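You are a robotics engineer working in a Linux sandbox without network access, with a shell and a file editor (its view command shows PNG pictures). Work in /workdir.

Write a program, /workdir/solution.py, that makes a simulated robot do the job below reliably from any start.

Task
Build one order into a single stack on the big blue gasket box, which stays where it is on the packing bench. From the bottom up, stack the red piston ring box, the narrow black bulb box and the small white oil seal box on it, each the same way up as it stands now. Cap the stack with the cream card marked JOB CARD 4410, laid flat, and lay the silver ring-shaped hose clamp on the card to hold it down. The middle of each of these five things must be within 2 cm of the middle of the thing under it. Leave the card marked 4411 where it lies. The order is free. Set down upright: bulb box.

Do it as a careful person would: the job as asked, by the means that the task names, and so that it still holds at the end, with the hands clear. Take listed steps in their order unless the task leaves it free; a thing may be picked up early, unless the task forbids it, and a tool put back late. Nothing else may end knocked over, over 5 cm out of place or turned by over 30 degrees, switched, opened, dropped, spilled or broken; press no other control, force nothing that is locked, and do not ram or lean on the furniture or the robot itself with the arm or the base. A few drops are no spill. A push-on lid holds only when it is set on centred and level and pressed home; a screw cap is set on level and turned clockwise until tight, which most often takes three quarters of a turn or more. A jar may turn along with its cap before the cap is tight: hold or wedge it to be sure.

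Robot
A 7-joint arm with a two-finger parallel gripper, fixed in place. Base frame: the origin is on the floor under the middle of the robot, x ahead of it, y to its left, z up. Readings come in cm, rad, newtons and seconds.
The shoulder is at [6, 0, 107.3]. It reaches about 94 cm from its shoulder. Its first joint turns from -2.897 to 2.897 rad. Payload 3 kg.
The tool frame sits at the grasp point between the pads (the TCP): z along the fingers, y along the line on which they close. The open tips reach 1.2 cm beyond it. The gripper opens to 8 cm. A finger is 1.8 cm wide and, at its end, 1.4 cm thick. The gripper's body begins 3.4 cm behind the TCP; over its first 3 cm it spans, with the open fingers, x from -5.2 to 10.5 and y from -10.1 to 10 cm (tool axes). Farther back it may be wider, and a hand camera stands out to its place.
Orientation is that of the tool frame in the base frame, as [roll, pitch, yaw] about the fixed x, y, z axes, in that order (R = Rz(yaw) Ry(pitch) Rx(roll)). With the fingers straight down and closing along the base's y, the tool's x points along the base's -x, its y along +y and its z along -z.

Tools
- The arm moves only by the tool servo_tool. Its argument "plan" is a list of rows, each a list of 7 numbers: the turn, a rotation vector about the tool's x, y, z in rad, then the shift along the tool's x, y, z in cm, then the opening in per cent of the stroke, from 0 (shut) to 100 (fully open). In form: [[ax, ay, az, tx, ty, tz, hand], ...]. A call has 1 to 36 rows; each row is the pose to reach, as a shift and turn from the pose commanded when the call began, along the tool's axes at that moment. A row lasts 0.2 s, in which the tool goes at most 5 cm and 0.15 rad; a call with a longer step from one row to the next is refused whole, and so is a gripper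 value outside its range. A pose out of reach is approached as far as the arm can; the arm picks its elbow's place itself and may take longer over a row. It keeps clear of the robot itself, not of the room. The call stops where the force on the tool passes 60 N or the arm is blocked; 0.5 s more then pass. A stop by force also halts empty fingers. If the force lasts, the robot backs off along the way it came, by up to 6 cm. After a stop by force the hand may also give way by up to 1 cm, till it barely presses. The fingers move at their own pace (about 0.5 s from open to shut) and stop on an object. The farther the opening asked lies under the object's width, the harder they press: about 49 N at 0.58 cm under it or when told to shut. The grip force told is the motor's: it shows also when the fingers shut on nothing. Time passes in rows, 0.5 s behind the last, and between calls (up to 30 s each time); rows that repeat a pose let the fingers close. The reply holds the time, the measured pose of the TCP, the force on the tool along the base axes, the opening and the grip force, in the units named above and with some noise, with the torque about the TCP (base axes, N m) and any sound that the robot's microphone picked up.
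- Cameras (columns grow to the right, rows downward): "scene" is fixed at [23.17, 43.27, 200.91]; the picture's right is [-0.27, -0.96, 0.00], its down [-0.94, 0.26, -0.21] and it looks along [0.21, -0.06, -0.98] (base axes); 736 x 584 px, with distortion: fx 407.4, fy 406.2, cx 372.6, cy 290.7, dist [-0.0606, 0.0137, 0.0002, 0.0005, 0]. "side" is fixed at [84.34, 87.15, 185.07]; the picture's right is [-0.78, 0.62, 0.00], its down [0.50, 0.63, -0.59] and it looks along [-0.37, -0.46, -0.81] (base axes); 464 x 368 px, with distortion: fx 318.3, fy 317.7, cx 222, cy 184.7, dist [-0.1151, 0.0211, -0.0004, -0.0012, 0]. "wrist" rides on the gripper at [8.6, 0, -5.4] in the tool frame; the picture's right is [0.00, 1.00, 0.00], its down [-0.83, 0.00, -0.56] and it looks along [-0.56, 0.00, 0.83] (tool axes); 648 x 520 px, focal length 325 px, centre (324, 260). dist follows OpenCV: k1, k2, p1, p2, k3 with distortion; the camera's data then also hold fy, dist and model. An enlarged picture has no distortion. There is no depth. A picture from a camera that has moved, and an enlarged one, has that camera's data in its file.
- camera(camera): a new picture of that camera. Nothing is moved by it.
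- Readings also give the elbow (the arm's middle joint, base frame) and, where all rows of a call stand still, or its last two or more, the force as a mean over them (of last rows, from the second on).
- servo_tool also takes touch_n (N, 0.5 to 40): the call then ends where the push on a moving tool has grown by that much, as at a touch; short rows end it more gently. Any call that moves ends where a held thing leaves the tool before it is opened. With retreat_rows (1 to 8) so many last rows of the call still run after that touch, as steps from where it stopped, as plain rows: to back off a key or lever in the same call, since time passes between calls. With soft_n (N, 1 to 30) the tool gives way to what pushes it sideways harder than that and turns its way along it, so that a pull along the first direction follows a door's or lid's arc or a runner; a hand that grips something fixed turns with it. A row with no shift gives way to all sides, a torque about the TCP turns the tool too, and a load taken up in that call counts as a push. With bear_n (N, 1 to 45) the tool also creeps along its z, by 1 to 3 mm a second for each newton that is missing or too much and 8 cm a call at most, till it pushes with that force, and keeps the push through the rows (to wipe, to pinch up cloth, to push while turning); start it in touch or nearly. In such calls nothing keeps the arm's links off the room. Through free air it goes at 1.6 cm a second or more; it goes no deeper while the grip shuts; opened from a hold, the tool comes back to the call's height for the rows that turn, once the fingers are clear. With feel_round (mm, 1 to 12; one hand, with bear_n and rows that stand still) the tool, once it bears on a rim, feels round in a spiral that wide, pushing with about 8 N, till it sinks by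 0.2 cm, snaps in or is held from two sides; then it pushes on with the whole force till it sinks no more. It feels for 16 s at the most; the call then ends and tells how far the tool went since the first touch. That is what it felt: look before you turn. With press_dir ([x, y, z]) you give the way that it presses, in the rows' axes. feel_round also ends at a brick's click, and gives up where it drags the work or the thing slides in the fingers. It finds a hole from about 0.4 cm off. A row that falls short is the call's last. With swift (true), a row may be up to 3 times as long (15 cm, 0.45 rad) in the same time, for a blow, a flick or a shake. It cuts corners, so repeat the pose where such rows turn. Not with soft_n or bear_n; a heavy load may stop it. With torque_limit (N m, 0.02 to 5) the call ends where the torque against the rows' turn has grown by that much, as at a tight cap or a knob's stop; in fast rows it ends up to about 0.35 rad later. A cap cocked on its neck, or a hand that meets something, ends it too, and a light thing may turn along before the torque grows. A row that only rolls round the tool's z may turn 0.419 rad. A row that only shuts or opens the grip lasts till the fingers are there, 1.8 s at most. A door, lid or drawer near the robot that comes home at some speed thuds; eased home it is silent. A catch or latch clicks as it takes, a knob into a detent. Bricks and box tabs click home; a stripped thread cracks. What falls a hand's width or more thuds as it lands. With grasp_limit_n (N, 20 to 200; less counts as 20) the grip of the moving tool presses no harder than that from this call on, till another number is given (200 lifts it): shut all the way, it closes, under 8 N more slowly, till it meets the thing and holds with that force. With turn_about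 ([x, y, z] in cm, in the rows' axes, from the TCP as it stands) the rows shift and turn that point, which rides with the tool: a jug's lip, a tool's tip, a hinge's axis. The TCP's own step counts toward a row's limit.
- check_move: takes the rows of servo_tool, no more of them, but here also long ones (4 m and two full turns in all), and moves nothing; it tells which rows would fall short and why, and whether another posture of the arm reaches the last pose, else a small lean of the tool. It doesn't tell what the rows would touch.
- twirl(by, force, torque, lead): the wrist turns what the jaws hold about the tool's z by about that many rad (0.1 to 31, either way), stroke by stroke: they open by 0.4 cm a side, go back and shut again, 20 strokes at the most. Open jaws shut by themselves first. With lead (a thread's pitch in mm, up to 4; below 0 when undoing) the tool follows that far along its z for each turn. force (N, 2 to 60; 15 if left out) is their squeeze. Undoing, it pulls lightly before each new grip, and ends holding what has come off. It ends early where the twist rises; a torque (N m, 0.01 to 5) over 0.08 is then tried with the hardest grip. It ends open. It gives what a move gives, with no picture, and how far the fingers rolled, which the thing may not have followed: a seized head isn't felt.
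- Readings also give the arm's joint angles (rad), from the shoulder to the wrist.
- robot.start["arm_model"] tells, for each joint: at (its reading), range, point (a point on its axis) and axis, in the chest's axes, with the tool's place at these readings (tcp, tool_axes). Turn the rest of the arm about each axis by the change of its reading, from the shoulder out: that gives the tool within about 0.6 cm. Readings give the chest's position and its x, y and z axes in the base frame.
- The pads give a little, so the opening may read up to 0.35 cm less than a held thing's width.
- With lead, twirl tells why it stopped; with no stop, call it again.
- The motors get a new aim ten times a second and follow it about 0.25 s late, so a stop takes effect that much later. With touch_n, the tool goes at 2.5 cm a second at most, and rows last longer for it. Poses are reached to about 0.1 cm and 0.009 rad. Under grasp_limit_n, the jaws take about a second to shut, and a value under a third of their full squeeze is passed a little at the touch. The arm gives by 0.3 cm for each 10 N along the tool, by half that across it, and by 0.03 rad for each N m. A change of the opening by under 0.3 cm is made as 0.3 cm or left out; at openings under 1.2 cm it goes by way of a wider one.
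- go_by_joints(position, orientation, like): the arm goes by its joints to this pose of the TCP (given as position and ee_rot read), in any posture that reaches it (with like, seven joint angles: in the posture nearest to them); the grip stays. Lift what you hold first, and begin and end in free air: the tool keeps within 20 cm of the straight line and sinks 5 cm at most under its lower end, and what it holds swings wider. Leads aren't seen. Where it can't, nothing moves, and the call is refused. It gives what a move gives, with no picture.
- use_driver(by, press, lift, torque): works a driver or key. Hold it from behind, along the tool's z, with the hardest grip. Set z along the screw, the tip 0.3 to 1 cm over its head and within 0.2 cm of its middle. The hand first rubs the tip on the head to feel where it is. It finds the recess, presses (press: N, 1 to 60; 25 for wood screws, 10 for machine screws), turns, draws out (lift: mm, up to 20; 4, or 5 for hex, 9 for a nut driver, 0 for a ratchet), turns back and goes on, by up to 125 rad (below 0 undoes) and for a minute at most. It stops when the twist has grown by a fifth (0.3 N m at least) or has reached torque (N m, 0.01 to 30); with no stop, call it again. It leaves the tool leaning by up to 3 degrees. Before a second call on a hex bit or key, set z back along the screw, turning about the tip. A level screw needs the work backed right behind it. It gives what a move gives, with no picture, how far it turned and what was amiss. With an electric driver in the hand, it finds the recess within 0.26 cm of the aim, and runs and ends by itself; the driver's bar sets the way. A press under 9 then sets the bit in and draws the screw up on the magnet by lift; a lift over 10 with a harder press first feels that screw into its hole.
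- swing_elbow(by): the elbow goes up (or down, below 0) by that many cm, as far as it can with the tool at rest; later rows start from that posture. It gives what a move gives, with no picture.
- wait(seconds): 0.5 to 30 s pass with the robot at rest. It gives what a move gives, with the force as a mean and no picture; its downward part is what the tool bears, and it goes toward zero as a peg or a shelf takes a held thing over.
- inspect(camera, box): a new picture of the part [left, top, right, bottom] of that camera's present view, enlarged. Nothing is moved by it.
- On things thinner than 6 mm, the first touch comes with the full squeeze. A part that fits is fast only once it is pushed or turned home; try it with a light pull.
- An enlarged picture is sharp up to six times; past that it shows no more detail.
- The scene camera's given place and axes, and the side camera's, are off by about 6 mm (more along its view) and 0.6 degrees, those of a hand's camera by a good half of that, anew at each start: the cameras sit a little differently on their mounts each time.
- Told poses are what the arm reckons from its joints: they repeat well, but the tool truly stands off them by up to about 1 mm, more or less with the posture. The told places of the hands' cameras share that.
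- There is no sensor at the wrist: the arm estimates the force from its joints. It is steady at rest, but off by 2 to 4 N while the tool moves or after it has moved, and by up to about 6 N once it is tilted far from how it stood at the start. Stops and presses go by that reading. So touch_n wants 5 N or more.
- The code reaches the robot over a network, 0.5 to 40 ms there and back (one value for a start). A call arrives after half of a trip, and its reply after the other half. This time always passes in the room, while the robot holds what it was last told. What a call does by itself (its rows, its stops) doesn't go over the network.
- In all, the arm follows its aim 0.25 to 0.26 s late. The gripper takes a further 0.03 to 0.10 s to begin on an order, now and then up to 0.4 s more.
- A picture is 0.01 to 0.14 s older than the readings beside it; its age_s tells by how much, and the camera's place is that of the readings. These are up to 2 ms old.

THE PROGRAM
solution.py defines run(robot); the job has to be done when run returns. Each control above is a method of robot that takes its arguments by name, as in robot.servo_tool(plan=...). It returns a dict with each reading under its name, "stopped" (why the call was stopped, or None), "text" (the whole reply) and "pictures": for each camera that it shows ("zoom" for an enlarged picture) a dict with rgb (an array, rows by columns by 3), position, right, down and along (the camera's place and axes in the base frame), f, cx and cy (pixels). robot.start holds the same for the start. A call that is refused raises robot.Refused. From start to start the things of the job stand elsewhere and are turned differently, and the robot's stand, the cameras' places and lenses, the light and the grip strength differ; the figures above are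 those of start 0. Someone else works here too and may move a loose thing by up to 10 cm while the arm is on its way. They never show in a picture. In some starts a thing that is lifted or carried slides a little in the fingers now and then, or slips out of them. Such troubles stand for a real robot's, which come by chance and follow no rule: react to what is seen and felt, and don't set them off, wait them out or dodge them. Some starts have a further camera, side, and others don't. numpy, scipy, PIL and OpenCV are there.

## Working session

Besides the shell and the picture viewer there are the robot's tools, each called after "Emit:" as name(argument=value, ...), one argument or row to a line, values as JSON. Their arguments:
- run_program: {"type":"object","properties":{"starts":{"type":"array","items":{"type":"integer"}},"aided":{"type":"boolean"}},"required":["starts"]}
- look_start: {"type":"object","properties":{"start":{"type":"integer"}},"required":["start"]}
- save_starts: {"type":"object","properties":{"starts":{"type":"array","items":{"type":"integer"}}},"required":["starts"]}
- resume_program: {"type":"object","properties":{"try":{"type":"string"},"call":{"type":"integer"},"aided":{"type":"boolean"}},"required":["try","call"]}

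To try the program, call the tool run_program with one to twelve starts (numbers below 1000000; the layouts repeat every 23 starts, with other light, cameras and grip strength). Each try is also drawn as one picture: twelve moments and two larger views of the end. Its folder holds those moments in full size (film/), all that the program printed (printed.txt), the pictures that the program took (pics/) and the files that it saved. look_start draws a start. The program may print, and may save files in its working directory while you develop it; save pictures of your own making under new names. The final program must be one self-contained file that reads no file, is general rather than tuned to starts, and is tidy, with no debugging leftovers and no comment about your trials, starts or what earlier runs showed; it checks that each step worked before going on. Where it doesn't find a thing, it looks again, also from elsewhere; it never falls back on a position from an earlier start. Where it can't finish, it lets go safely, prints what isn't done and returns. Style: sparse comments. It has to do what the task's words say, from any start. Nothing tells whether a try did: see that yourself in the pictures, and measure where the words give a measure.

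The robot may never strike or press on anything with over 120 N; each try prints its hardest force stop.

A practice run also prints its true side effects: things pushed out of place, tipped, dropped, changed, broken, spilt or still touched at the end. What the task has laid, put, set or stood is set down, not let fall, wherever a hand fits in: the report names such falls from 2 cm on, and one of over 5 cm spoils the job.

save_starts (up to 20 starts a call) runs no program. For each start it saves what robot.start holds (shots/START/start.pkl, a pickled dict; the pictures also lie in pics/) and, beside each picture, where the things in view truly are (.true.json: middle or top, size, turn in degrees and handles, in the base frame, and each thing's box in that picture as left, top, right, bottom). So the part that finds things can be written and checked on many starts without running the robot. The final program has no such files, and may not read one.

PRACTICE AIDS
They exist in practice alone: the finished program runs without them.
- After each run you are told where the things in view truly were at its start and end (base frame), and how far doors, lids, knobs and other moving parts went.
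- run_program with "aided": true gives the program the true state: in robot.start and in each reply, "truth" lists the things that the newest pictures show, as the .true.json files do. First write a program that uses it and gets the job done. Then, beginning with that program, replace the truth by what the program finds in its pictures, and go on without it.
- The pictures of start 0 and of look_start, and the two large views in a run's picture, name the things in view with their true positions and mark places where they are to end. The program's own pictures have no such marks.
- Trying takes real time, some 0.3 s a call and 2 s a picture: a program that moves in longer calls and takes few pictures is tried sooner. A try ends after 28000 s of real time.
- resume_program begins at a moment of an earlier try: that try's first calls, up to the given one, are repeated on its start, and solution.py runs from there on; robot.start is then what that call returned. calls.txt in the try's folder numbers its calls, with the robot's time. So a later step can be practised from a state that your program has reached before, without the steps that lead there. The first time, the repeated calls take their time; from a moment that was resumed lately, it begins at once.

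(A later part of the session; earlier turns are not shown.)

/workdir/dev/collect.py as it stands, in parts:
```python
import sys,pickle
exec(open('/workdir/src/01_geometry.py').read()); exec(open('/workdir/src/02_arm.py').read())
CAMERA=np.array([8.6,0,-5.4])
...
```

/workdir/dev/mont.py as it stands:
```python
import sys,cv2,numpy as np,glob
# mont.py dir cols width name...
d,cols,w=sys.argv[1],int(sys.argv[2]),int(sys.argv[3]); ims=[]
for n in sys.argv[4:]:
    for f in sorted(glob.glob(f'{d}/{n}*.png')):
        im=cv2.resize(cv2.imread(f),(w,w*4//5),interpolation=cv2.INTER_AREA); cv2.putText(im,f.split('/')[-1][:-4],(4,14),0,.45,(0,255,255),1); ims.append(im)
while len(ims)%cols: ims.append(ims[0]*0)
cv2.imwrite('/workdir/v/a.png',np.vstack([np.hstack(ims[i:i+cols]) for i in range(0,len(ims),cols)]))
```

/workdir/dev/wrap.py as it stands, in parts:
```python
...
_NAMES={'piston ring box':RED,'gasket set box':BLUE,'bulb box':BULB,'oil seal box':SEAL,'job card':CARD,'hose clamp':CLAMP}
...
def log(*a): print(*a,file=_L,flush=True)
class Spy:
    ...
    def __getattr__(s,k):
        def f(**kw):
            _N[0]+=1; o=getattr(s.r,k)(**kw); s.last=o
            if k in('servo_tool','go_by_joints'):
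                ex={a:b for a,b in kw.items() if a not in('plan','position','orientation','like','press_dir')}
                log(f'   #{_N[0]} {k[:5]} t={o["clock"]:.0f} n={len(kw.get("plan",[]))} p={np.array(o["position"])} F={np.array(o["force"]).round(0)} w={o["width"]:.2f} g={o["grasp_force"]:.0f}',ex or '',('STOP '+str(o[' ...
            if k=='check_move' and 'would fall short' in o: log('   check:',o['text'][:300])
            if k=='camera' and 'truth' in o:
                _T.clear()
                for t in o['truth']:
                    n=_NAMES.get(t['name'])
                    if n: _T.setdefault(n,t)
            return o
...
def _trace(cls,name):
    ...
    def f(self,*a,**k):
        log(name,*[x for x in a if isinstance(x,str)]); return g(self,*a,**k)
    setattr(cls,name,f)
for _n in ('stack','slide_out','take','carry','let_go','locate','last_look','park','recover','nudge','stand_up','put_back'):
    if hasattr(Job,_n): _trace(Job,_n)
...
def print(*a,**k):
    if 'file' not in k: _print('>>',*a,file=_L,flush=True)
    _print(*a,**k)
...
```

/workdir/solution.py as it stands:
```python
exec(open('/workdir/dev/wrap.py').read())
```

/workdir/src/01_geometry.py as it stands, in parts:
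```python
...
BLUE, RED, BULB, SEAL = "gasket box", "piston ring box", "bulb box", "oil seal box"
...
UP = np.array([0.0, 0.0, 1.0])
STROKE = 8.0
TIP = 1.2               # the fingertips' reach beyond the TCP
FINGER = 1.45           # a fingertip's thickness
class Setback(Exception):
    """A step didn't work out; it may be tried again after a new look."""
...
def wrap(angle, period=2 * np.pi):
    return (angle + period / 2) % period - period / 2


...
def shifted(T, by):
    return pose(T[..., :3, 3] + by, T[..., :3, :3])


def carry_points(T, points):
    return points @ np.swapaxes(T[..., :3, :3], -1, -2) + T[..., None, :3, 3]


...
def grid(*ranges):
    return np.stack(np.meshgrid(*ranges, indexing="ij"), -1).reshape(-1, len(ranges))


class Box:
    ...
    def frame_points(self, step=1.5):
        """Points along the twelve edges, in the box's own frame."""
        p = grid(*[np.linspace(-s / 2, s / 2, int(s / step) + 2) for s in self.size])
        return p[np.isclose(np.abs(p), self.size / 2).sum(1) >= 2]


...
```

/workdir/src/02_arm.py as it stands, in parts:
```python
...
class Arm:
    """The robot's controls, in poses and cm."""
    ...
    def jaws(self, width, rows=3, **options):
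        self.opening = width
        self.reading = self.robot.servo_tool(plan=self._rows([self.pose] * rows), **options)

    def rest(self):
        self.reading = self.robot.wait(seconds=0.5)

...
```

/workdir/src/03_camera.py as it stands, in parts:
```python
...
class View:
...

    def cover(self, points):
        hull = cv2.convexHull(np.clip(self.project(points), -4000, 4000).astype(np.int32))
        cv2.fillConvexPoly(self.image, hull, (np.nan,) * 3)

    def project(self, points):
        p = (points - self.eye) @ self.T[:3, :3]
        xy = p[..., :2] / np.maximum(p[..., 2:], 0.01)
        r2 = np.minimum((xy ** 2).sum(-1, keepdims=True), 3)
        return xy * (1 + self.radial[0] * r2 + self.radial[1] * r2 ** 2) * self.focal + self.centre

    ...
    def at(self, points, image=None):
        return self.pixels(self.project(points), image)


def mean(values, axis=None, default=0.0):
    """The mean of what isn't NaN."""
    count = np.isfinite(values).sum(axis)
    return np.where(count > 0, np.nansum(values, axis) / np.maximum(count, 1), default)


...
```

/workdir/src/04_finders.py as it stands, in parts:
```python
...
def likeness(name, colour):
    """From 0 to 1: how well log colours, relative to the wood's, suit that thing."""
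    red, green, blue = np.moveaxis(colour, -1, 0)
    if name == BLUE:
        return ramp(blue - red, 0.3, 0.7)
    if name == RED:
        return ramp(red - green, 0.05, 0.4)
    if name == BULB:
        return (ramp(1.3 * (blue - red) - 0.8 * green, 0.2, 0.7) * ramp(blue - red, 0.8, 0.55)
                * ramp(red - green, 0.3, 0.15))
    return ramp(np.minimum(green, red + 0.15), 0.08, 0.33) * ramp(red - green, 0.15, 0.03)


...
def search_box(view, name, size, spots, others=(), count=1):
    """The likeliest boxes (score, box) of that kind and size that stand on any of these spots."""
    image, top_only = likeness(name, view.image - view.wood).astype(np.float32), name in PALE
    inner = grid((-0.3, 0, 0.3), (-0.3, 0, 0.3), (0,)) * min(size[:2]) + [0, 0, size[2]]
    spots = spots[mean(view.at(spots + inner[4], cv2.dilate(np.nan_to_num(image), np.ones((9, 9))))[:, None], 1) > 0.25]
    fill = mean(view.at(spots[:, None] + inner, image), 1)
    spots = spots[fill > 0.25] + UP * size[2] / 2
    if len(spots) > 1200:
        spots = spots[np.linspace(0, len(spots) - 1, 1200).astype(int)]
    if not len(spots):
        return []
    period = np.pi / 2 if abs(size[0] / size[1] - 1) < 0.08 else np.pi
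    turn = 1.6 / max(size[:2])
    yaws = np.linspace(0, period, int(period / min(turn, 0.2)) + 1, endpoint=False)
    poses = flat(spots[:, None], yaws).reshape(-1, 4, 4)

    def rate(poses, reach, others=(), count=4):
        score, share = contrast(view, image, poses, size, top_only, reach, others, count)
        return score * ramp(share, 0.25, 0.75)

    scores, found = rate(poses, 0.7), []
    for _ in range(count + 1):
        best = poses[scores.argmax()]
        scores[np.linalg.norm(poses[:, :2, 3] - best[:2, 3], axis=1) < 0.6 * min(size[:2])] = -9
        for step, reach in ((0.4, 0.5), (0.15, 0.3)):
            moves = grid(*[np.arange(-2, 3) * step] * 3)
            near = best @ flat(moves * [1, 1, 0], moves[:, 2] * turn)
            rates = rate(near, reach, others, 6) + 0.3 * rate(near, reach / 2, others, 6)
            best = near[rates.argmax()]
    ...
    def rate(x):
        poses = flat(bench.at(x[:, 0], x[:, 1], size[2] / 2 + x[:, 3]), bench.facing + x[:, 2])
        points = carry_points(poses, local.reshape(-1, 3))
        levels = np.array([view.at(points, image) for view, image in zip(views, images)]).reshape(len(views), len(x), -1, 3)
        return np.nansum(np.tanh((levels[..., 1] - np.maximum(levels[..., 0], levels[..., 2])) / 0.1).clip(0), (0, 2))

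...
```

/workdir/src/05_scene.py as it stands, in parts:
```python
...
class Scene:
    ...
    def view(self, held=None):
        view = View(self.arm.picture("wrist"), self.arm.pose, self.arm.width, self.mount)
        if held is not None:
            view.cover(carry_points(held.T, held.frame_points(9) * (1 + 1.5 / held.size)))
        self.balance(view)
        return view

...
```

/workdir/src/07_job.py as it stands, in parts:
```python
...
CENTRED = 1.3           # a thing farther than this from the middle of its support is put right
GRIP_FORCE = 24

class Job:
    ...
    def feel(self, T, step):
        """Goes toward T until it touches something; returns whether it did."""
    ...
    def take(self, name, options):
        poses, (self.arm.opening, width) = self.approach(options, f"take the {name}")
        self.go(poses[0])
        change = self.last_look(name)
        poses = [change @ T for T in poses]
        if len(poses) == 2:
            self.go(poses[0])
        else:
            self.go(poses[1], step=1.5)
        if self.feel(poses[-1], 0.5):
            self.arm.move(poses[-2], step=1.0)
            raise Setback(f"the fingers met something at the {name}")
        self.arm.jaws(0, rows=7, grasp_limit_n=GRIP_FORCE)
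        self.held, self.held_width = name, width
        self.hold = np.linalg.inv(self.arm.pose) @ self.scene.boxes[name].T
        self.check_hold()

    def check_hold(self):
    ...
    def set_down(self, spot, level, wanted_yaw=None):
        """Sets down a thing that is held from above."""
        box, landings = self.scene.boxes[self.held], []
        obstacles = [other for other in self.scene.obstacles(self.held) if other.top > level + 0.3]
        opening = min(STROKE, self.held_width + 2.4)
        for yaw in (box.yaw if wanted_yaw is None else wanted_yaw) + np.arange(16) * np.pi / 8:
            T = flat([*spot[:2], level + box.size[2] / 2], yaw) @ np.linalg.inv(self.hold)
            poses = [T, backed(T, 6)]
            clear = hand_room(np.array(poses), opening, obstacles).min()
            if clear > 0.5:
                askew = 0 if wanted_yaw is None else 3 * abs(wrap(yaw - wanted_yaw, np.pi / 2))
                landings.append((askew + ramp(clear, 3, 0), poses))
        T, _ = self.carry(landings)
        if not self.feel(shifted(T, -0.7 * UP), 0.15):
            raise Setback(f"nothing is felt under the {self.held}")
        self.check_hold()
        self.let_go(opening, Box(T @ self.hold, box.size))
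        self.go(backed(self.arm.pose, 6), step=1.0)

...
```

View /workdir/runs/009_start0/film.png

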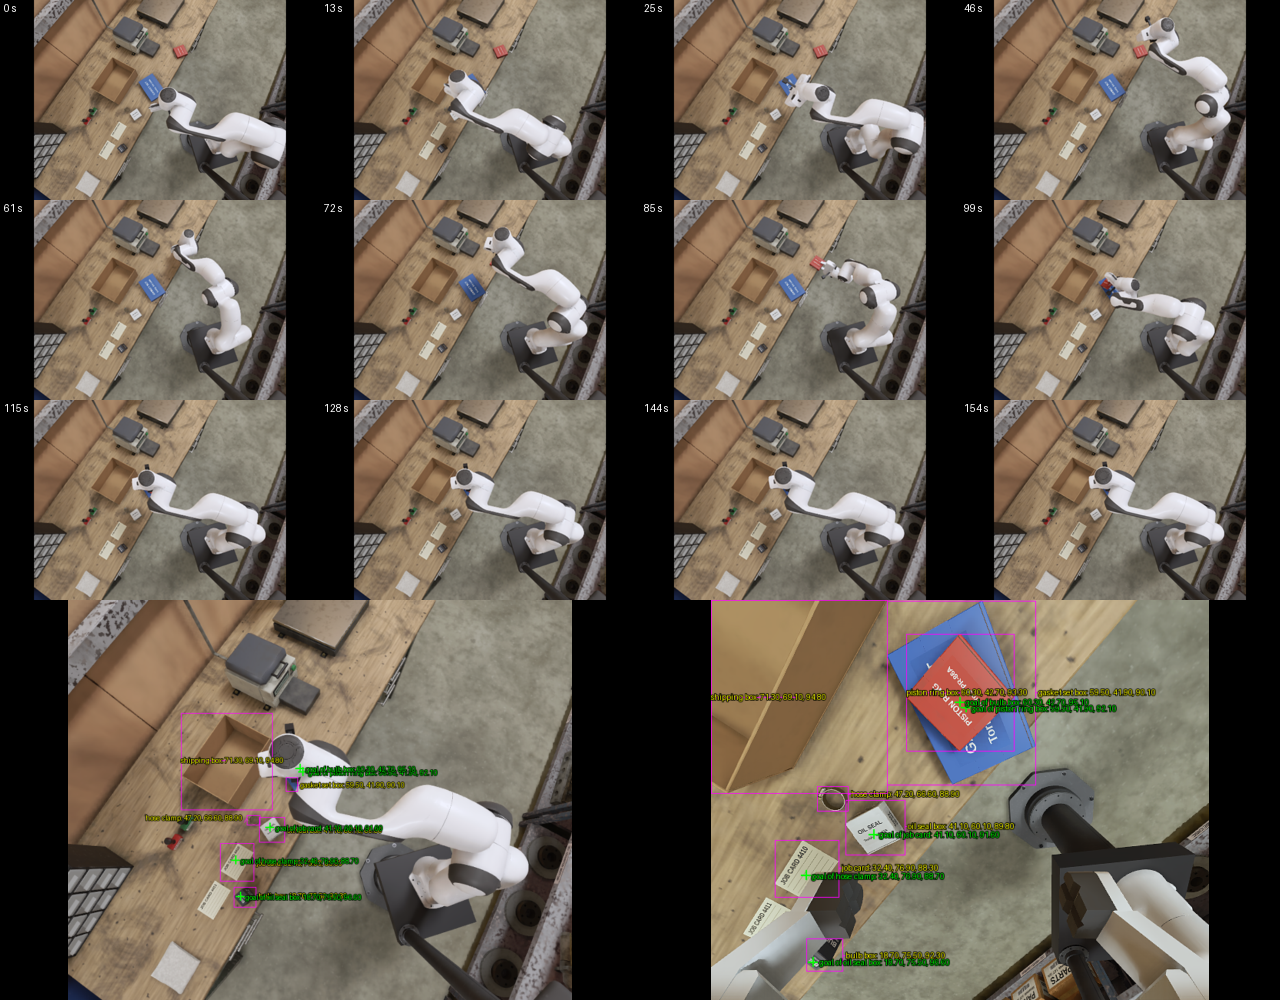

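```bash
cd /workdir && python - <<'EOF'
s=open('src/04_finders.py').read()
a=s.index("    inner = grid((-0.3, 0, 0.3)"); b=s.index("    if len(spots) > 1200")
s=s[:a]+'''    if len(spots) > 100:
        inner = grid((-0.3, 0, 0.3), (-0.3, 0, 0.3), (0,)) * min(size[:2]) + [0, 0, size[2]]
        filled = np.nan_to_num(image)
        for box in others:
            if box.foot > spots[:, 2].min() + size[2] - 0.5:
                cv2.fillConvexPoly(filled, view.hull(carry_points(box.T, box.frame_points(30))), 0.5)
        spots = spots[view.at(spots + inner[4], cv2.dilate(filled, np.ones((9, 9)))) > 0.25]
        spots = spots[mean(view.at(spots[:, None] + inner, filled), 1) > 0.2]
    spots = spots + UP * size[2] / 2
'''+s[b:]
s=s.replace("scores, found = rate(poses, 0.7), []","scores, found = rate(poses, 0.7, others if len(spots) < 100 else ()), []")
open('src/04_finders.py','w').write(s)
s=open('src/03_camera.py').read()
s=s.replace('''    def cover(self, points):
        hull = cv2.convexHull(np.clip(self.project(points), -4000, 4000).astype(np.int32))
        cv2.fillConvexPoly(self.image, hull, (np.nan,) * 3)
''','''    def hull(self, points):
        return cv2.convexHull(np.clip(self.project(points), -4000, 4000).astype(np.int32))

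    def cover(self, points):
        cv2.fillConvexPoly(self.image, self.hull(points), (np.nan,) * 3)
''')
open('src/03_camera.py','w').write(s)
s=open('src/07_job.py').read()
s=s.replace("""        self.hold = np.linalg.inv(self.arm.pose) @ self.scene.boxes[name].T
""","""        self.hold = np.linalg.inv(self.arm.pose) @ self.scene.boxes[name].T
        self.hold[1, 3] = 0
""")
open('src/07_job.py','w').write(s)
s=open('dev/wrap.py').read()
s=s.replace("""            if k in('servo_tool','go_by_joints'):
""","""            if k in('servo_tool','go_by_joints'):
                tt=[f"T{t['centre']} y{t['yaw']:.0f} t{t['tilt']}" for t in o.get('truth',[]) if _NAMES.get(t['name'])==_C[0]][:1] if k=='servo_tool' else []
""").replace("""ex or '',('STOP '+str(o['stopped'])) if o['stopped'] else ''""","""*tt,*[f'{a[:5]}={b}' for a,b in ex.items()],('STOP '+str(o['stopped']).replace('the force on the tool changed by as much as was asked','touch').split('; the commanded')[0]) if o['stopped'] else ''""")
s=s.replace("_T={}","_T={}; _C=[None]").replace("log(name,*[x for x in a if isinstance(x,str)]); return","log(name,*[x for x in a if isinstance(x,str)])\n        if name in('stack','park'): _C[0]=a[0]\n        return")
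open('dev/wrap.py','w').write(s)
EOF
```

```text
(no output)
```

Emit:
run_program(
  starts=[0],
  aided=true,
)

```text
start 0: the program ran to its end; ended at 230 s after 153 calls; force stops 0; side effects: bulb box broken; picture: runs/010_start0/film.png
truly, at the start (base frame, cm): piston ring box middle [85.2, 9.1, 89.8], turned 6.0 degrees; gasket set box middle [59.5, 41.9, 90.1], turned 18.0 degrees; bulb box middle [18.7, 75.5, 92.3], turned 28.0 degrees; oil seal box middle [41.1, 60.1, 89.8], turned -69.0 degrees; job card middle [32.4, 76.9, 88.3], turned -45.0 degrees; hose clamp middle [47.2, 66.6, 88.9], turned 48.0 degrees
truly, at the end (base frame, cm): piston ring box middle [59.8, 42.3, 93.3], turned 45.0 degrees; gasket set box middle [59.5, 41.9, 90.1], turned 18.0 degrees; bulb box middle [18.6, 75.7, 92.3], turned 30.0 degrees; oil seal box middle [41.1, 60.1, 89.8], turned -69.0 degrees; job card middle [32.4, 76.9, 88.3], turned -45.0 degrees; hose clamp middle [47.2, 66.6, 88.9], turned 48.0 degrees; job card middle [20.4, 88.9, 88.3], turned -45.0 degrees
truly, parts that move: label printer print button slides from 0 (shut) to 6 (open) mm: -0 at the start, -0 to -0 on the way, -0 at the end; packing bench top right drawer slides from 0 (shut) to 400 (open) mm: 0 at the start, 0 to 0 on the way, 0 at the end; packing bench top centre drawer slides from 0 (shut) to 400 (open) mm: 0 at the start, 0 to 0 on the way, 0 at the end; packing bench top left drawer slides from 0 (shut) to 400 (open) mm: 0 at the start, 0 to 0 on the way, 0 at the end; packing bench middle left drawer slides from 0 (shut) to 400 (open) mm: 0 at the start, 0 to 0 on the way, 0 at the end
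Trying again: the bulb box isn't in the hand.
Trying again: the bulb box has been turned.
Trying again: the bulb box isn't in the hand.
Trying again: the bulb box has been turned.
Trying again: the bulb box is no longer where it was.
Trying again: the bulb box has been turned.
Trying again: the bulb box isn't in the hand.
Trying again: the bulb box has been turned.
Not done: ['bulb box', 'oil seal box', 'job card 4410', 'hose clamp']
```

```bash
cd /workdir && sed -n 44,100p runs/010_start0/log.txt | cut -c1-200; cat runs/010_start0/printed.txt | tail -3; ls runs/010_start0/pics | tr '\n' ' '
```

```text
carry
   choose 17 -> 10 cost 0.48 (least 0.29) q [-0.19  0.61  0.19  2.06  2.24  1.17 -1.27] 0.0s
   #51 servo t=91 n=6 p=[72.08 12.14 94.  ] F=[ 0. -0. -0.] w=2.90 g=24 T[75.2, 15.3, 94.0] y42 t1 
   #52 servo t=95 n=19 p=[ 59.68  41.71 102.48] F=[ 0. -1. -3.] w=2.90 g=24 T[61.6, 43.9, 99.2] y44 t49 
   #53 servo t=100 n=21 p=[59.64 41.7  99.78] F=[ 0.  0. -0.] w=2.90 g=24 T[61.5, 43.9, 96.5] y45 t49 touch=6 STOP stopped in row 21: touch
let_go
   #54 servo t=102 n=5 p=[59.62 41.68 99.77] F=[ 1. -0. -1.] w=7.98 g=0 T[60.7, 43.1, 95.9] y45 t34 
   #55 servo t=106 n=18 p=[55.51 37.56 96.68] F=[-2. -1. -1.] w=7.98 g=0 T[59.8, 42.3, 93.3] y45 t0 
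   #56 servo t=107 n=4 p=[ 54.69  36.84 102.58] F=[0. 1. 0.] w=7.98 g=0 T[59.8, 42.3, 93.3] y45 t0 
locate piston ring box
   #57 servo t=109 n=8 p=[ 54.68  36.73 122.3 ] F=[-0. -0. -2.] w=7.98 g=0 T[59.8, 42.3, 93.3] y45 t0 
   #58 go_by t=114 n=0 p=[ 52.54  42.75 118.93] F=[ 1. -0. -1.] w=7.98 g=0 
   #61 view
stack bulb box
locate bulb box
   #62 go_by t=118 n=0 p=[ 12.9   71.36 118.89] F=[ 1. -0.  1.] w=7.98 g=0 
   #65 view
take bulb box
   choose 64 -> 16 cost 0.44 (least 0.00) q [ 1.4   0.6  -0.    0.97  0.    1.57 -2.23] 0.1s
   #66 go_by t=121 n=0 p=[ 17.9   70.89 116.34] F=[ 0.  1. -1.] w=7.98 g=0 
   #68 servo t=123 n=7 p=[ 18.67  75.44 100.82] F=[ 0. -1. -0.] w=6.58 g=0 T[18.7, 75.5, 92.3] y28 t0 
last_look bulb box
   #69 view
   #70 servo t=124 n=2 p=[ 18.7   75.53 100.83] F=[ 1. -0.  0.] w=6.58 g=0 T[18.7, 75.5, 92.3] y28 t0 
   #71 servo t=128 n=15 p=[18.62 75.49 94.25] F=[ 0.  0. -1.] w=6.58 g=0 T[18.7, 75.5, 92.3] y28 t0 touch=6 
   #72 servo t=131 n=7 p=[18.58 75.53 94.43] F=[-0.  1.  2.] w=3.01 g=19 T[18.6, 75.5, 92.3] y29 t0 grasp=24  heard: crack
>> Trying again: the bulb box isn't in the hand.
recover
let_go
   #73 servo t=133 n=5 p=[18.59 75.49 94.29] F=[-1. -0. -2.] w=8.01 g=0 T[18.6, 75.5, 92.3] y29 t0 
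   #74 servo t=134 n=5 p=[18.58 75.48 98.25] F=[ 0.  1. -1.] w=8.01 g=0 T[18.6, 75.5, 92.3] y29 t0 
stack bulb box
locate bulb box
   #75 servo t=136 n=8 p=[ 17.79  70.37 116.4 ] F=[ 1.  0. -2.] w=8.01 g=0 T[18.6, 75.5, 92.3] y29 t0 
   #76 go_by t=138 n=0 p=[ 13.05  71.4  118.95] F=[ 1.  2. -1.] w=8.01 g=0 
   #79 view
take bulb box
   choose 64 -> 16 cost 0.45 (least 0.00) q [ 1.38  0.6   0.04  0.97 -0.02  1.57 -2.46] 0.1s
   #80 go_by t=141 n=0 p=[ 17.77  70.82 116.34] F=[ 0. -1. -2.] w=8.01 g=0 
   #82 servo t=143 n=7 p=[ 18.63  75.48 100.82] F=[-1. -1. -1.] w=6.37 g=0 T[18.6, 75.5, 92.3] y29 t0 
last_look bulb box
   #83 view
   SEE bulb box [18.41 76.   92.34] yaw 29 err [-0.19  0.5   0.04] truth ([18.6, 75.5, 92.3], 29.0, 0)
>> Trying again: the bulb box has been turned.
recover
   #84 servo t=145 n=5 p=[ 18.64  75.48 104.81] F=[-1.  1. -3.] w=6.37 g=0 T[18.6, 75.5, 92.3] y29 t0 
stack bulb box
locate bulb box
   #85 servo t=147 n=6 p=[ 17.96  71.76 116.4 ] F=[ 2.  1. -2.] w=6.37 g=0 T[18.6, 75.5, 92.3] y29 t0 
   #86 go_by t=148 n=0 p=[ 12.75  71.94 119.  ] F=[ 0. -0.  0.] w=6.37 g=0 
   #89 view
   SEE bulb box [18.44 75.9  92.34] yaw 29 err [-0.16  0.4   0.04] truth ([18.6, 75.5, 92.3], 29.0, 0)
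take bulb box
   choose 64 -> 16 cost 0.47 (least 0.00) q [ 1.41  0.63 -0.    0.92  0.    1.59 -2.23] 0.1s
   #90 go_by t=152 n=0 p=[ 17.73  71.37 116.36] F=[-0. -0.  0.] w=6.37 g=0 
   #92 servo t=154 n=7 p=[ 18.38  75.8  100.78] F=[-1. -1. -2.] w=6.37 g=0 T[18.6, 75.5, 92.3] y29 t0 
last_look bulb box
Trying again: the bulb box isn't in the hand.
Trying again: the bulb box has been turned.
Not done: ['bulb box', 'oil seal box', 'job card 4410', 'hose clamp']
000_scene.json 000_scene.png 000_side.json 000_side.png 000_wrist.json 000_wrist.png 005_wrist.json 005_wrist.png 010_wrist.json 010_wrist.png 015_wrist.json 015_wrist.png 020_wrist.json 020_wrist.png 025_wrist.json 025_wrist.png 030_wrist.json 030_wrist.png 035_wrist.json 035_wrist.png 040_wrist.json 040_wrist.png 052_wrist.json 052_wrist.png 057_wrist.json 057_wrist.png 077_wrist.json 077_wrist.png 081_wrist.json 081_wrist.png 086_wrist.json 086_wrist.png 098_wrist.json 098_wrist.png 102_wrist.json 102_wrist.png 109_wrist.json 109_wrist.png 114_wrist.json 114_wrist.png 125_wrist.json 125_wrist.png 130_wrist.json 130_wrist.png 136_wrist.json 136_wrist.png 141_wrist.json 141_wrist.png 147_wrist.json 147_wrist.png 152_wrist.json 152_wrist.png 158_wrist.json 158_wrist.png 163_wrist.json 163_wrist.png 174_wrist.json 174_wrist.png 178_wrist.json 178_wrist.png 
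```

```bash
cd /workdir; python dev/mont.py runs/010_start0/pics 2 648 '114_wrist' '136_wrist' && cat > solution.py <<'EOF'
def run(robot):
    def g(w,n=4,**k):
        r=robot.servo_tool(plan=[[0,0,0,0,0,0,w/8*100]]*n,**k); print(w,r['width'],r['grasp_force'],[l for l in r['text'].split('\n') if 'heard' in l]); return r
    g(4.7,grasp_limit_n=20); g(4.35); g(4.02); g(4.4); g(3.97); g(4.4); g(3.92); g(4.4); g(3.85); g(4.4); g(3.7); g(4.4); g(3.4); g(4.4); g(0,8); g(6.4); g(0,8); g(8); r=g(0,8); print(r['text'])
EOF
```

```text
(no output)
```

View /workdir/v/a.png

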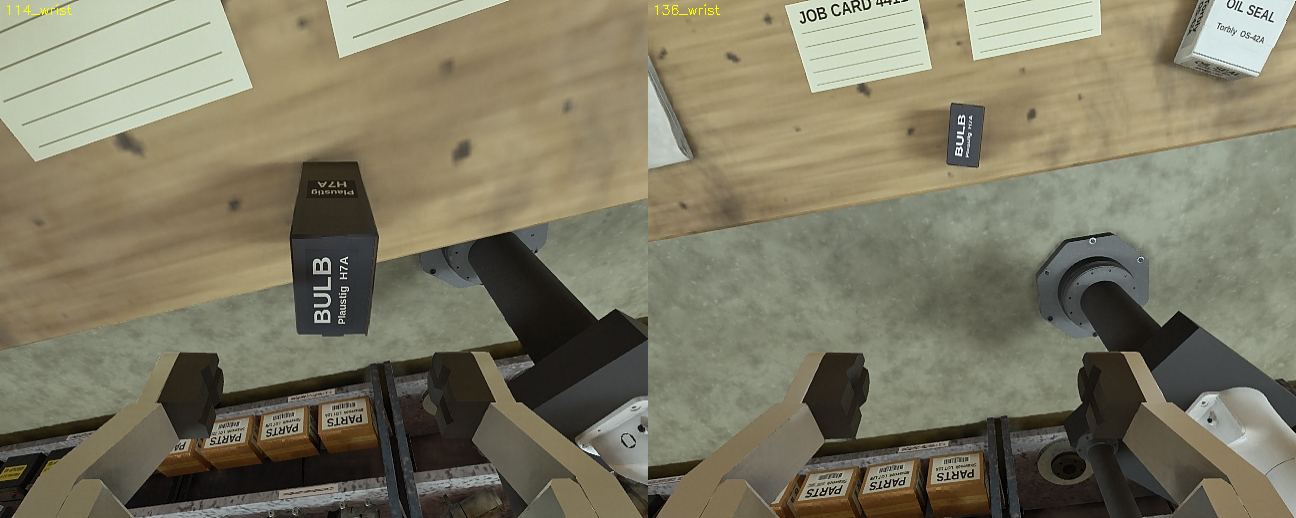

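Emit:
resume_program(
  try="010_start0",
  call=71,
  aided=true,
)

```text
start 0: the program ran to its end; ended at 169 s after 19 calls; force stops 0; side effects: bulb box broken; bulb box is still touched; picture: runs/011_start0/film.png
truly, at the start (base frame, cm): piston ring box middle [85.2, 9.1, 89.8], turned 6.0 degrees; gasket set box middle [59.5, 41.9, 90.1], turned 18.0 degrees; bulb box middle [18.7, 75.5, 92.3], turned 28.0 degrees; oil seal box middle [41.1, 60.1, 89.8], turned -69.0 degrees; job card middle [32.4, 76.9, 88.3], turned -45.0 degrees; hose clamp middle [47.2, 66.6, 88.9], turned 48.0 degrees
truly, at the end (base frame, cm): piston ring box middle [59.8, 42.3, 93.3], turned 45.0 degrees; gasket set box middle [59.5, 41.9, 90.1], turned 18.0 degrees; bulb box middle [18.6, 75.5, 92.3], turned 29.0 degrees; oil seal box middle [41.1, 60.1, 89.8], turned -69.0 degrees; job card middle [32.4, 76.9, 88.3], turned -45.0 degrees; hose clamp middle [47.2, 66.6, 88.9], turned 48.0 degrees; job card middle [20.4, 88.9, 88.3], turned -45.0 degrees; packing bench top left drawer middle [18.0, 102.6, 75.9], slid to 0.0 (shut 0.0, open 40.0); scrap stamp middle [46.5, 99.5, 92.2], turned -45.0 degrees; shop rag middle [-0.1, 108.0, 88.6], its own corners [[9.6, 108.0, 88.4], [9.2, 108.5, 88.6], [9.0, 108.1, 88.7], [9.0, 107.7, 88.9]], 27% lying open; tested stamp middle [52.9, 93.1, 92.2], turned -45.0 degrees; packing bench middle left drawer middle [18.0, 102.6, 64.4], slid to 0.0 (shut 0.0, open 40.0)
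truly, parts that move: label printer print button slides from 0 (shut) to 6 (open) mm: -0 at the start, -0 to -0 on the way, -0 at the end; packing bench top right drawer slides from 0 (shut) to 400 (open) mm: 0 at the start, 0 to 0 on the way, 0 at the end; packing bench top centre drawer slides from 0 (shut) to 400 (open) mm: 0 at the start, 0 to 0 on the way, 0 at the end; packing bench middle centre drawer slides from 0 (shut) to 400 (open) mm: 0 at the start, 0 to 0 on the way, 0 at the end; packing bench top left drawer slides from 0 (shut) to 400 (open) mm: 0 at the start, 0 to 0 on the way, 0 at the end; packing bench middle left drawer slides from 0 (shut) to 400 (open) mm: 0 at the start, 0 to 0 on the way, 0 at the end
4.7 4.69 0.2 []
4.35 4.38 0.1 []
4.02 3.99 0.7 []
4.4 4.38 0.0 []
3.97 3.99 0.6 []
4.4 4.41 0.1 []
3.92 3.88 9.4 []
4.4 4.41 0.0 []
3.85 3.92 5.1 []
4.4 4.41 0.0 []
3.7 3.81 10.3 []
4.4 4.41 0.0 []
3.4 3.57 13.0 ['heard: crack']
4.4 4.38 0.2 []
0 3.22 15.5 []
6.4 6.44 0.0 []
0 3.18 16.3 []
8 8.01 0.1 []
0 3.11 16.8 []
clock: 168.5
position: [18.58, 75.49, 94.32]
ee_rot: [3.141, 0.007, 0.51]
force: [-0.5, 0.3, 0.6]
mean force: [-0.4, 0.25, 0.2]
ft_torque: [-0.04, -0.14, 0.08]
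width: 3.11
grasp_force: 16.8
joint angles: [1.37, 0.85, 0.054, 1.11, -0.038, 1.189, -2.229]
elbow: [11.39, 28.71, 122.0]
joints allow a turn about the tool's z of: [4.538, -1.571]
chest position: [0.0, 0.01, 107.3]
chest axes: [[1.0, 0.0, 0.0], [0.0, 1.0, 0.0], [0.0, 0.0, 1.0]]
```

```bash
cd /workdir && cat > solution.py <<'EOF'
def run(robot):
    def g(w,n=4,**k):
        r=robot.servo_tool(plan=[[0,0,0,0,0,0,w/8*100]]*n,**k); return f"{r['width']:.2f}/{r['grasp_force']:.1f}"+''.join(l for l in r['text'].split('\n') if 'heard' in l)
    g(4.6)
    for w in (4.1,4.0,3.95,3.9,3.85,3.8,3.75,3.7,3.65,3.6,3.55,3.5):
        o=[]
        for k in range(3):
            g(4.5,2); o.append(g(w,3))
        o.append('hold '+g(w,8))
        print(w,*o)
        if 'crack' in str(o): break
EOF
```

```text
(no output)
```

Emit:
resume_program(
  try="010_start0",
  call=71,
)

```text
start 0: the program ran to its end; ended at 181 s after 36 calls; force stops 0; side effects: bulb box broken; picture: runs/012_start0/film.png
truly, at the start (base frame, cm): piston ring box middle [85.2, 9.1, 89.8], turned 6.0 degrees; gasket set box middle [59.5, 41.9, 90.1], turned 18.0 degrees; bulb box middle [18.7, 75.5, 92.3], turned 28.0 degrees; oil seal box middle [41.1, 60.1, 89.8], turned -69.0 degrees; job card middle [32.4, 76.9, 88.3], turned -45.0 degrees; hose clamp middle [47.2, 66.6, 88.9], turned 48.0 degrees
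truly, at the end (base frame, cm): piston ring box middle [59.8, 42.3, 93.3], turned 45.0 degrees; gasket set box middle [59.5, 41.9, 90.1], turned 18.0 degrees; bulb box middle [18.6, 75.5, 92.3], turned 29.0 degrees; oil seal box middle [41.1, 60.1, 89.8], turned -69.0 degrees; job card middle [32.4, 76.9, 88.3], turned -45.0 degrees; hose clamp middle [47.2, 66.6, 88.9], turned 48.0 degrees; job card middle [20.4, 88.9, 88.3], turned -45.0 degrees; packing bench top left drawer middle [18.0, 102.6, 75.9], slid to 0.0 (shut 0.0, open 40.0); scrap stamp middle [46.5, 99.5, 92.2], turned -45.0 degrees; shop rag middle [-0.1, 108.0, 88.6], its own corners [[9.6, 108.0, 88.4], [9.2, 108.5, 88.6], [9.0, 108.1, 88.7], [9.0, 107.7, 88.9]], 27% lying open; tested stamp middle [52.9, 93.1, 92.2], turned -45.0 degrees; packing bench middle left drawer middle [18.0, 102.6, 64.4], slid to 0.0 (shut 0.0, open 40.0)
truly, parts that move: packing bench top left drawer slides from 0 (shut) to 400 (open) mm: 0 at the start, 0 to 0 on the way, 0 at the end; packing bench middle left drawer slides from 0 (shut) to 400 (open) mm: 0 at the start, 0 to 0 on the way, 0 at the end
4.1 4.09/0.0 4.09/0.0 4.09/0.0 hold 4.09/0.0
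4.0 3.99/1.2 3.99/0.1 3.99/0.2 hold 3.99/0.5
3.95 3.88/9.2 3.99/0.2 3.88/9.7 hold 3.88/9.4
3.9 3.88/9.6 3.88/8.9 3.88/9.1 hold 3.88/9.5
3.85 3.88/10.2 3.88/9.3 3.88/0.1heard: crack hold 3.88/0.0
```

```bash
cd /workdir && cat > solution.py <<'EOF'
import numpy as np
def run(robot):
    def g(w,n=2,**k):
        r=robot.servo_tool(plan=[[0,0,0,0,0,0,w/8*100]]*n,**k); return r['width']
    for lim in (200,20):
        g(5,grasp_limit_n=lim)
        for w0 in (4.5,4.53,4.56):
            print(lim,w0,' '.join(f'{(g(5.2),g(w0))[1]:.2f}>{w0-d:.2f}:{g(w0-d):.2f}' for d in (.1,.16,.2,.25,.3,.33,.36,.4,.45,.5,.6)))
        print('up',' '.join(f'{w:.2f}:{(g(3.5),g(w))[1]:.2f}' for w in np.arange(4.2,4.5,.025)))
EOF
```

```text
(no output)
```

Emit:
run_program(
  starts=[0],
  aided=true,
)

```text
start 0: the program ran to its end; ended at 274 s after 248 calls; force stops 0; side effects: none; picture: runs/013_start0/film.png
truly, at the start (base frame, cm): piston ring box middle [85.2, 9.1, 89.8], turned 6.0 degrees; gasket set box middle [59.5, 41.9, 90.1], turned 18.0 degrees; bulb box middle [18.7, 75.5, 92.3], turned 28.0 degrees; oil seal box middle [41.1, 60.1, 89.8], turned -69.0 degrees; job card middle [32.4, 76.9, 88.3], turned -45.0 degrees; hose clamp middle [47.2, 66.6, 88.9], turned 48.0 degrees
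truly, at the end (base frame, cm): piston ring box middle [85.2, 9.1, 89.8], turned 6.0 degrees; gasket set box middle [59.5, 41.9, 90.1], turned 18.0 degrees; bulb box middle [18.7, 75.5, 92.3], turned 28.0 degrees; oil seal box middle [41.1, 60.1, 89.8], turned -69.0 degrees; job card middle [32.4, 76.9, 88.3], turned -45.0 degrees; hose clamp middle [47.2, 66.6, 88.9], turned 48.0 degrees
200 4.5 4.51>4.40:4.51 4.51>4.34:4.51 4.51>4.30:4.20 4.51>4.25:4.20 4.51>4.20:4.20 4.51>4.17:4.20 4.51>4.14:4.09 4.51>4.10:4.09 4.51>4.05:3.99 4.51>4.00:3.99 4.51>3.90:3.88
200 4.53 4.51>4.43:4.51 4.51>4.37:4.51 4.51>4.33:4.51 4.51>4.28:4.20 4.51>4.23:4.20 4.51>4.20:4.20 4.51>4.17:4.20 4.51>4.13:4.09 4.51>4.08:4.09 4.51>4.03:3.99 4.51>3.93:3.88
200 4.56 4.58>4.46:4.58 4.58>4.40:4.30 4.58>4.36:4.30 4.58>4.31:4.30 4.58>4.26:4.30 4.58>4.23:4.20 4.58>4.20:4.20 4.58>4.16:4.20 4.58>4.11:4.09 4.58>4.06:4.09 4.58>3.96:3.99
up 4.20:4.20 4.23:4.20 4.25:4.20 4.28:4.30 4.30:4.30 4.33:4.30 4.35:4.41 4.38:4.41 4.40:4.41 4.43:4.41 4.45:4.41 4.48:4.51
20 4.5 4.51>4.40:4.51 4.51>4.34:4.51 4.51>4.30:4.20 4.51>4.25:4.23 4.51>4.20:4.20 4.51>4.17:4.13 4.51>4.14:4.13 4.51>4.10:4.13 4.51>4.05:4.13 4.55>4.00:4.17 4.48>3.90:4.06
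20 4.53 4.55>4.43:4.55 4.55>4.37:4.23 4.58>4.33:4.27 4.48>4.28:4.17 4.48>4.23:4.17 4.55>4.20:4.17 4.55>4.17:4.17 4.44>4.13:4.17 4.44>4.08:4.06 4.58>4.03:3.99 4.55>3.93:3.85
20 4.56 4.44>4.46:4.44 4.51>4.40:4.51 4.55>4.36:4.27 4.44>4.31:4.44 4.44>4.26:4.17 4.58>4.23:4.27 4.48>4.20:4.17 4.48>4.16:4.17 4.48>4.11:4.06 4.48>4.06:4.06 4.48>3.96:4.06
up 4.20:4.17 4.23:4.20 4.25:4.20 4.28:4.23 4.30:4.34 4.33:4.34 4.35:4.34 4.38:4.34 4.40:4.34 4.43:4.44 4.45:4.44 4.48:4.48
```

```bash
cd /workdir
python - <<'EOF'
s=open('src/02_arm.py').read()
s=s.replace('''    def rest(self):''','''    def pinch(self, width):
        """Takes a light carton of about that width with a few newtons; returns whether it is felt.

        The jaws make no stroke shorter than SHORT_STROKE, so each try backs off to where such a
        stroke ends a hair further in than the last one.
        """
        free, dither = width + 0.25, np.random.default_rng(0)
        self.jaws(free + 0.6, grasp_limit_n=20)
        for _ in range(120):
            if free < width - 0.5:
                break
            allowed = free - np.clip(free - width - 0.05, 0.05, 0.09)
            if self.width - SHORT_STROKE < allowed:
                self.jaws(min(self.width + dither.uniform(0.3, 0.7), STROKE), rows=2)
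                self.jaws(free + SHORT_STROKE + dither.uniform(-0.07, 0.03), rows=2)
                continue
            self.jaws(self.width - 0.26, rows=2)
            if self.reading["grasp_force"] > 2.2:
                return True
            if self.width > free - 0.01 and self.width < free + 0.2:
                self.jaws(min(self.width + dither.uniform(0.3, 0.4), STROKE), rows=2)
                self.jaws(min(self.width + dither.uniform(0.3, 0.7), STROKE), rows=2)
                self.jaws(free + SHORT_STROKE + dither.uniform(-0.07, 0.03), rows=2)
            free = min(free, self.width)
        return False

    def rest(self):''')
open('src/02_arm.py','w').write(s)
s=open('src/01_geometry.py').read()
s=s.replace("STROKE = 8.0\n","STROKE, SHORT_STROKE = 8.0, 0.31\n")
open('src/01_geometry.py','w').write(s)
s=open('src/07_job.py').read()
s=s.replace("""        self.arm.jaws(0, rows=7, grasp_limit_n=GRIP_FORCE)
""","""        if name == BULB:
            self.arm.pinch(width)
        else:
            self.arm.jaws(0, rows=7, grasp_limit_n=GRIP_FORCE)
""")
s=s.replace("""        if not self.feel(shifted(T, -0.7 * UP), 0.15):
            raise Setback(f"nothing is felt under the {self.held}")
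""","""        self.feel(T, 0.15)
""").replace("GRIP_FORCE = 24","GRIP_FORCE = 200")
open('src/07_job.py','w').write(s)
EOF
echo "exec(open('/workdir/dev/wrap.py').read())" > solution.py
```

```text
(no output)
```

Emit:
run_program(
  starts=[0],
  aided=true,
)

```text
start 0: the program ran to its end; ended at 3629 s after 3382 calls; force stops 0; side effects: none; picture: runs/014_start0/film.png
truly, at the start (base frame, cm): piston ring box middle [85.2, 9.1, 89.8], turned 6.0 degrees; gasket set box middle [59.5, 41.9, 90.1], turned 18.0 degrees; bulb box middle [18.7, 75.5, 92.3], turned 28.0 degrees; oil seal box middle [41.1, 60.1, 89.8], turned -69.0 degrees; job card middle [32.4, 76.9, 88.3], turned -45.0 degrees; hose clamp middle [47.2, 66.6, 88.9], turned 48.0 degrees
truly, at the end (base frame, cm): piston ring box middle [59.4, 42.2, 93.3], turned 47.0 degrees; gasket set box middle [59.5, 42.0, 90.1], turned 18.0 degrees; bulb box middle [18.7, 75.3, 92.3], turned 31.0 degrees; oil seal box middle [41.1, 60.1, 89.8], turned -69.0 degrees; job card middle [32.4, 76.9, 88.3], turned -45.0 degrees; hose clamp middle [47.2, 66.6, 88.9], turned 48.0 degrees
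truly, parts that move: label printer print button slides from 0 (shut) to 6 (open) mm: -0 at the start, -0 to -0 on the way, -0 at the end; packing bench top right drawer slides from 0 (shut) to 400 (open) mm: 0 at the start, 0 to 0 on the way, 0 at the end; packing bench top centre drawer slides from 0 (shut) to 400 (open) mm: 0 at the start, 0 to 0 on the way, 0 at the end; packing bench top left drawer slides from 0 (shut) to 400 (open) mm: 0 at the start, 0 to 0 on the way, 0 at the end; packing bench middle left drawer slides from 0 (shut) to 400 (open) mm: 0 at the start, 0 to 0 on the way, 0 at the end
Not done: ['bulb box', 'oil seal box', 'job card 4410', 'hose clamp']
```

```bash
cd /workdir && L=runs/014_start0/log.txt; n=$(grep -n "take bulb" $L | head -1 | cut -d: -f1); sed -n "$n,+75p" $L | grep -o "#[0-9]* \|w=[0-9.]* g=[0-9]*\|^[a-z_>].*" | tr '\n' ' ' | cut -c1-1800; echo; grep -v "^   #" $L | sed -n 20,60p | cut -c1-160
```

```text
take bulb box #66  w=7.94 g=0 #68  w=6.37 g=0 last_look bulb box #69  #70  w=6.37 g=0 #71  w=6.37 g=0 #72  w=4.83 g=0 #73  w=4.51 g=0 #74  w=4.23 g=0 #75  w=4.72 g=0 #76  w=4.44 g=0 #77  w=4.72 g=0 #78  w=4.44 g=0 #79  w=5.04 g=0 #80  w=4.62 g=0 #81  w=4.34 g=0 #82  w=4.72 g=0 #83  w=5.32 g=0 #84  w=4.55 g=0 #85  w=4.23 g=0 #86  w=4.65 g=0 #87  w=5.25 g=0 #88  w=4.44 g=0 #89  w=5.04 g=0 #90  w=4.65 g=0 #91  w=4.34 g=0 #92  w=4.72 g=0 #93  w=5.04 g=0 #94  w=4.65 g=0 #95  w=4.34 g=0 #96  w=4.72 g=0 #97  w=5.14 g=0 #98  w=4.51 g=0 #99  w=4.23 g=0 #100  w=4.51 g=0 #101  w=4.83 g=0 #102  w=4.51 g=0 #103  w=4.23 g=0 #104  w=4.62 g=0 #105  w=5.11 g=0 #106  w=4.48 g=0 #107  w=4.20 g=0 #108  w=4.90 g=0 #109  w=4.48 g=0 #110  w=4.20 g=0 #111  w=4.58 g=0 #112  w=5.18 g=0 #113  w=4.51 g=0 #114  w=4.20 g=0 #115  w=4.51 g=0 #116  w=4.90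 g=0 #117  w=4.51 g=0 #118  w=4.20 g=0 #119  w=4.58 g=0 #120  w=5.00 g=0 #121  w=4.58 g=0 #122  w=4.30 g=0 #123  w=4.69 g=0 #124  w=5.39 g=0 #125  w=4.62 g=0 #126  w=4.30 g=0 #127  w=4.62 g=0 #128  w=5.00 g=0 #129  w=4.62 g=0 #130  w=4.30 g=0 #131  w=4.62 g=0 #132  w=5.11 g=0 #133  w=4.41 g=0 #134  w=4.79 g=0 #135  w=4.51 g=0 #136  w=4.20 g=0 #137  w=4.51 g=0 #138  w=5.11 g=0 #139  w=4.51 g=0 

   choose 64 -> 16 cost 0.44 (least 0.00) q [ 1.4   0.6  -0.    0.97  0.    1.57 -2.23] 0.1s
last_look bulb box
carry
   choose 16 -> 9 cost 0.41 (least 0.07) q [ 1.37  0.85  0.05  1.11 -0.04  1.18 -2.22] 0.0s
let_go
locate bulb box
   SEE bulb box NONE truth ([18.7, 75.5, 92.3], 29.0, 0)
   SEE bulb box NONE truth ([18.7, 75.5, 92.3], 29.0, 0)
   SEE bulb box NONE truth ([18.7, 75.5, 92.3], 29.0, 0)
stack bulb box
locate bulb box
take bulb box
   choose 64 -> 16 cost 0.44 (least 0.00) q [ 1.4   0.6   0.    0.97 -0.    1.57 -2.24] 0.1s
last_look bulb box
carry
   choose 16 -> 9 cost 0.40 (least 0.07) q [ 1.37  0.84  0.05  1.13 -0.04  1.16 -2.23] 0.0s
let_go
locate bulb box
   SEE bulb box NONE truth ([18.7, 75.5, 92.3], 29.0, 0)
   SEE bulb box NONE truth ([18.7, 75.5, 92.3], 29.0, 0)
   SEE bulb box NONE truth ([18.7, 75.5, 92.3], 29.0, 0)
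stack bulb box
locate bulb box
take bulb box
   choose 64 -> 16 cost 0.44 (least 0.00) q [ 1.4   0.6   0.    0.98 -0.    1.57 -2.24] 0.1s
last_look bulb box
carry
   choose 16 -> 9 cost 0.40 (least 0.07) q [ 1.37  0.84  0.05  1.13 -0.04  1.17 -2.24] 0.0s
let_go
locate bulb box
   SEE bulb box NONE truth ([18.7, 75.4, 92.3], 30.0, 0)
   SEE bulb box NONE truth ([18.7, 75.4, 92.3], 30.0, 0)
   SEE bulb box NONE truth ([18.7, 75.4, 92.3], 30.0, 0)
stack bulb box
locate bulb box
take bulb box
   choose 64 -> 16 cost 0.43 (least 0.00) q [ 1.4   0.59  0.    0.98 -0.    1.57 -2.25] 0.1s
last_look bulb box
carry
   choose 16 -> 9 cost 0.40 (least 0.07) q [ 1.37  0.84  0.05  1.13 -0.04  1.17 -2.25] 0.0s
let_go
```

```bash
cd /workdir; cat > solution.py <<'EOF'
import numpy as np,pickle
def run(robot):
    rng=np.random.default_rng(1); out=[]; w=8
    for lim in (200,20):
        w=robot.servo_tool(plan=[[0,0,0,0,0,0,55]]*2,grasp_limit_n=lim)['width']
        for k in range(130):
            a=w+rng.uniform(.15,.9)*(1 if rng.uniform(3.7,5.0)>w else -1)
            r=robot.servo_tool(plan=[[0,0,0,0,0,0,a/8*100]]*2); out.append((lim,w,a,r['width'],r['grasp_force'])); w=r['width']
    pickle.dump(out,open('/workdir/dev/jaw.pkl','wb'))
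EOF
```

```text
(no output)
```

Emit:
run_program(
  starts=[1],
  aided=true,
)

```text
start 1: the program ran to its end; ended at 268 s after 262 calls; force stops 0; side effects: none; picture: runs/015_start1/film.png
truly, at the start (base frame, cm): piston ring box middle [66.0, 23.3, 88.7], turned -102.0 degrees; gasket set box middle [58.2, 40.4, 89.0], turned 48.0 degrees; bulb box middle [53.7, 58.5, 91.2], turned 34.0 degrees; oil seal box middle [47.1, 49.7, 88.7], turned 123.0 degrees; job card middle [30.8, 73.9, 87.3], turned -48.0 degrees; hose clamp middle [35.4, 81.3, 87.8], turned 176.0 degrees
truly, at the end (base frame, cm): piston ring box middle [66.0, 23.3, 88.7], turned -102.0 degrees; gasket set box middle [58.2, 40.4, 89.0], turned 48.0 degrees; bulb box middle [53.7, 58.5, 91.2], turned 34.0 degrees; oil seal box middle [47.1, 49.7, 88.7], turned 123.0 degrees; job card middle [30.8, 73.9, 87.3], turned -48.0 degrees; hose clamp middle [35.4, 81.3, 87.8], turned 176.0 degrees
```

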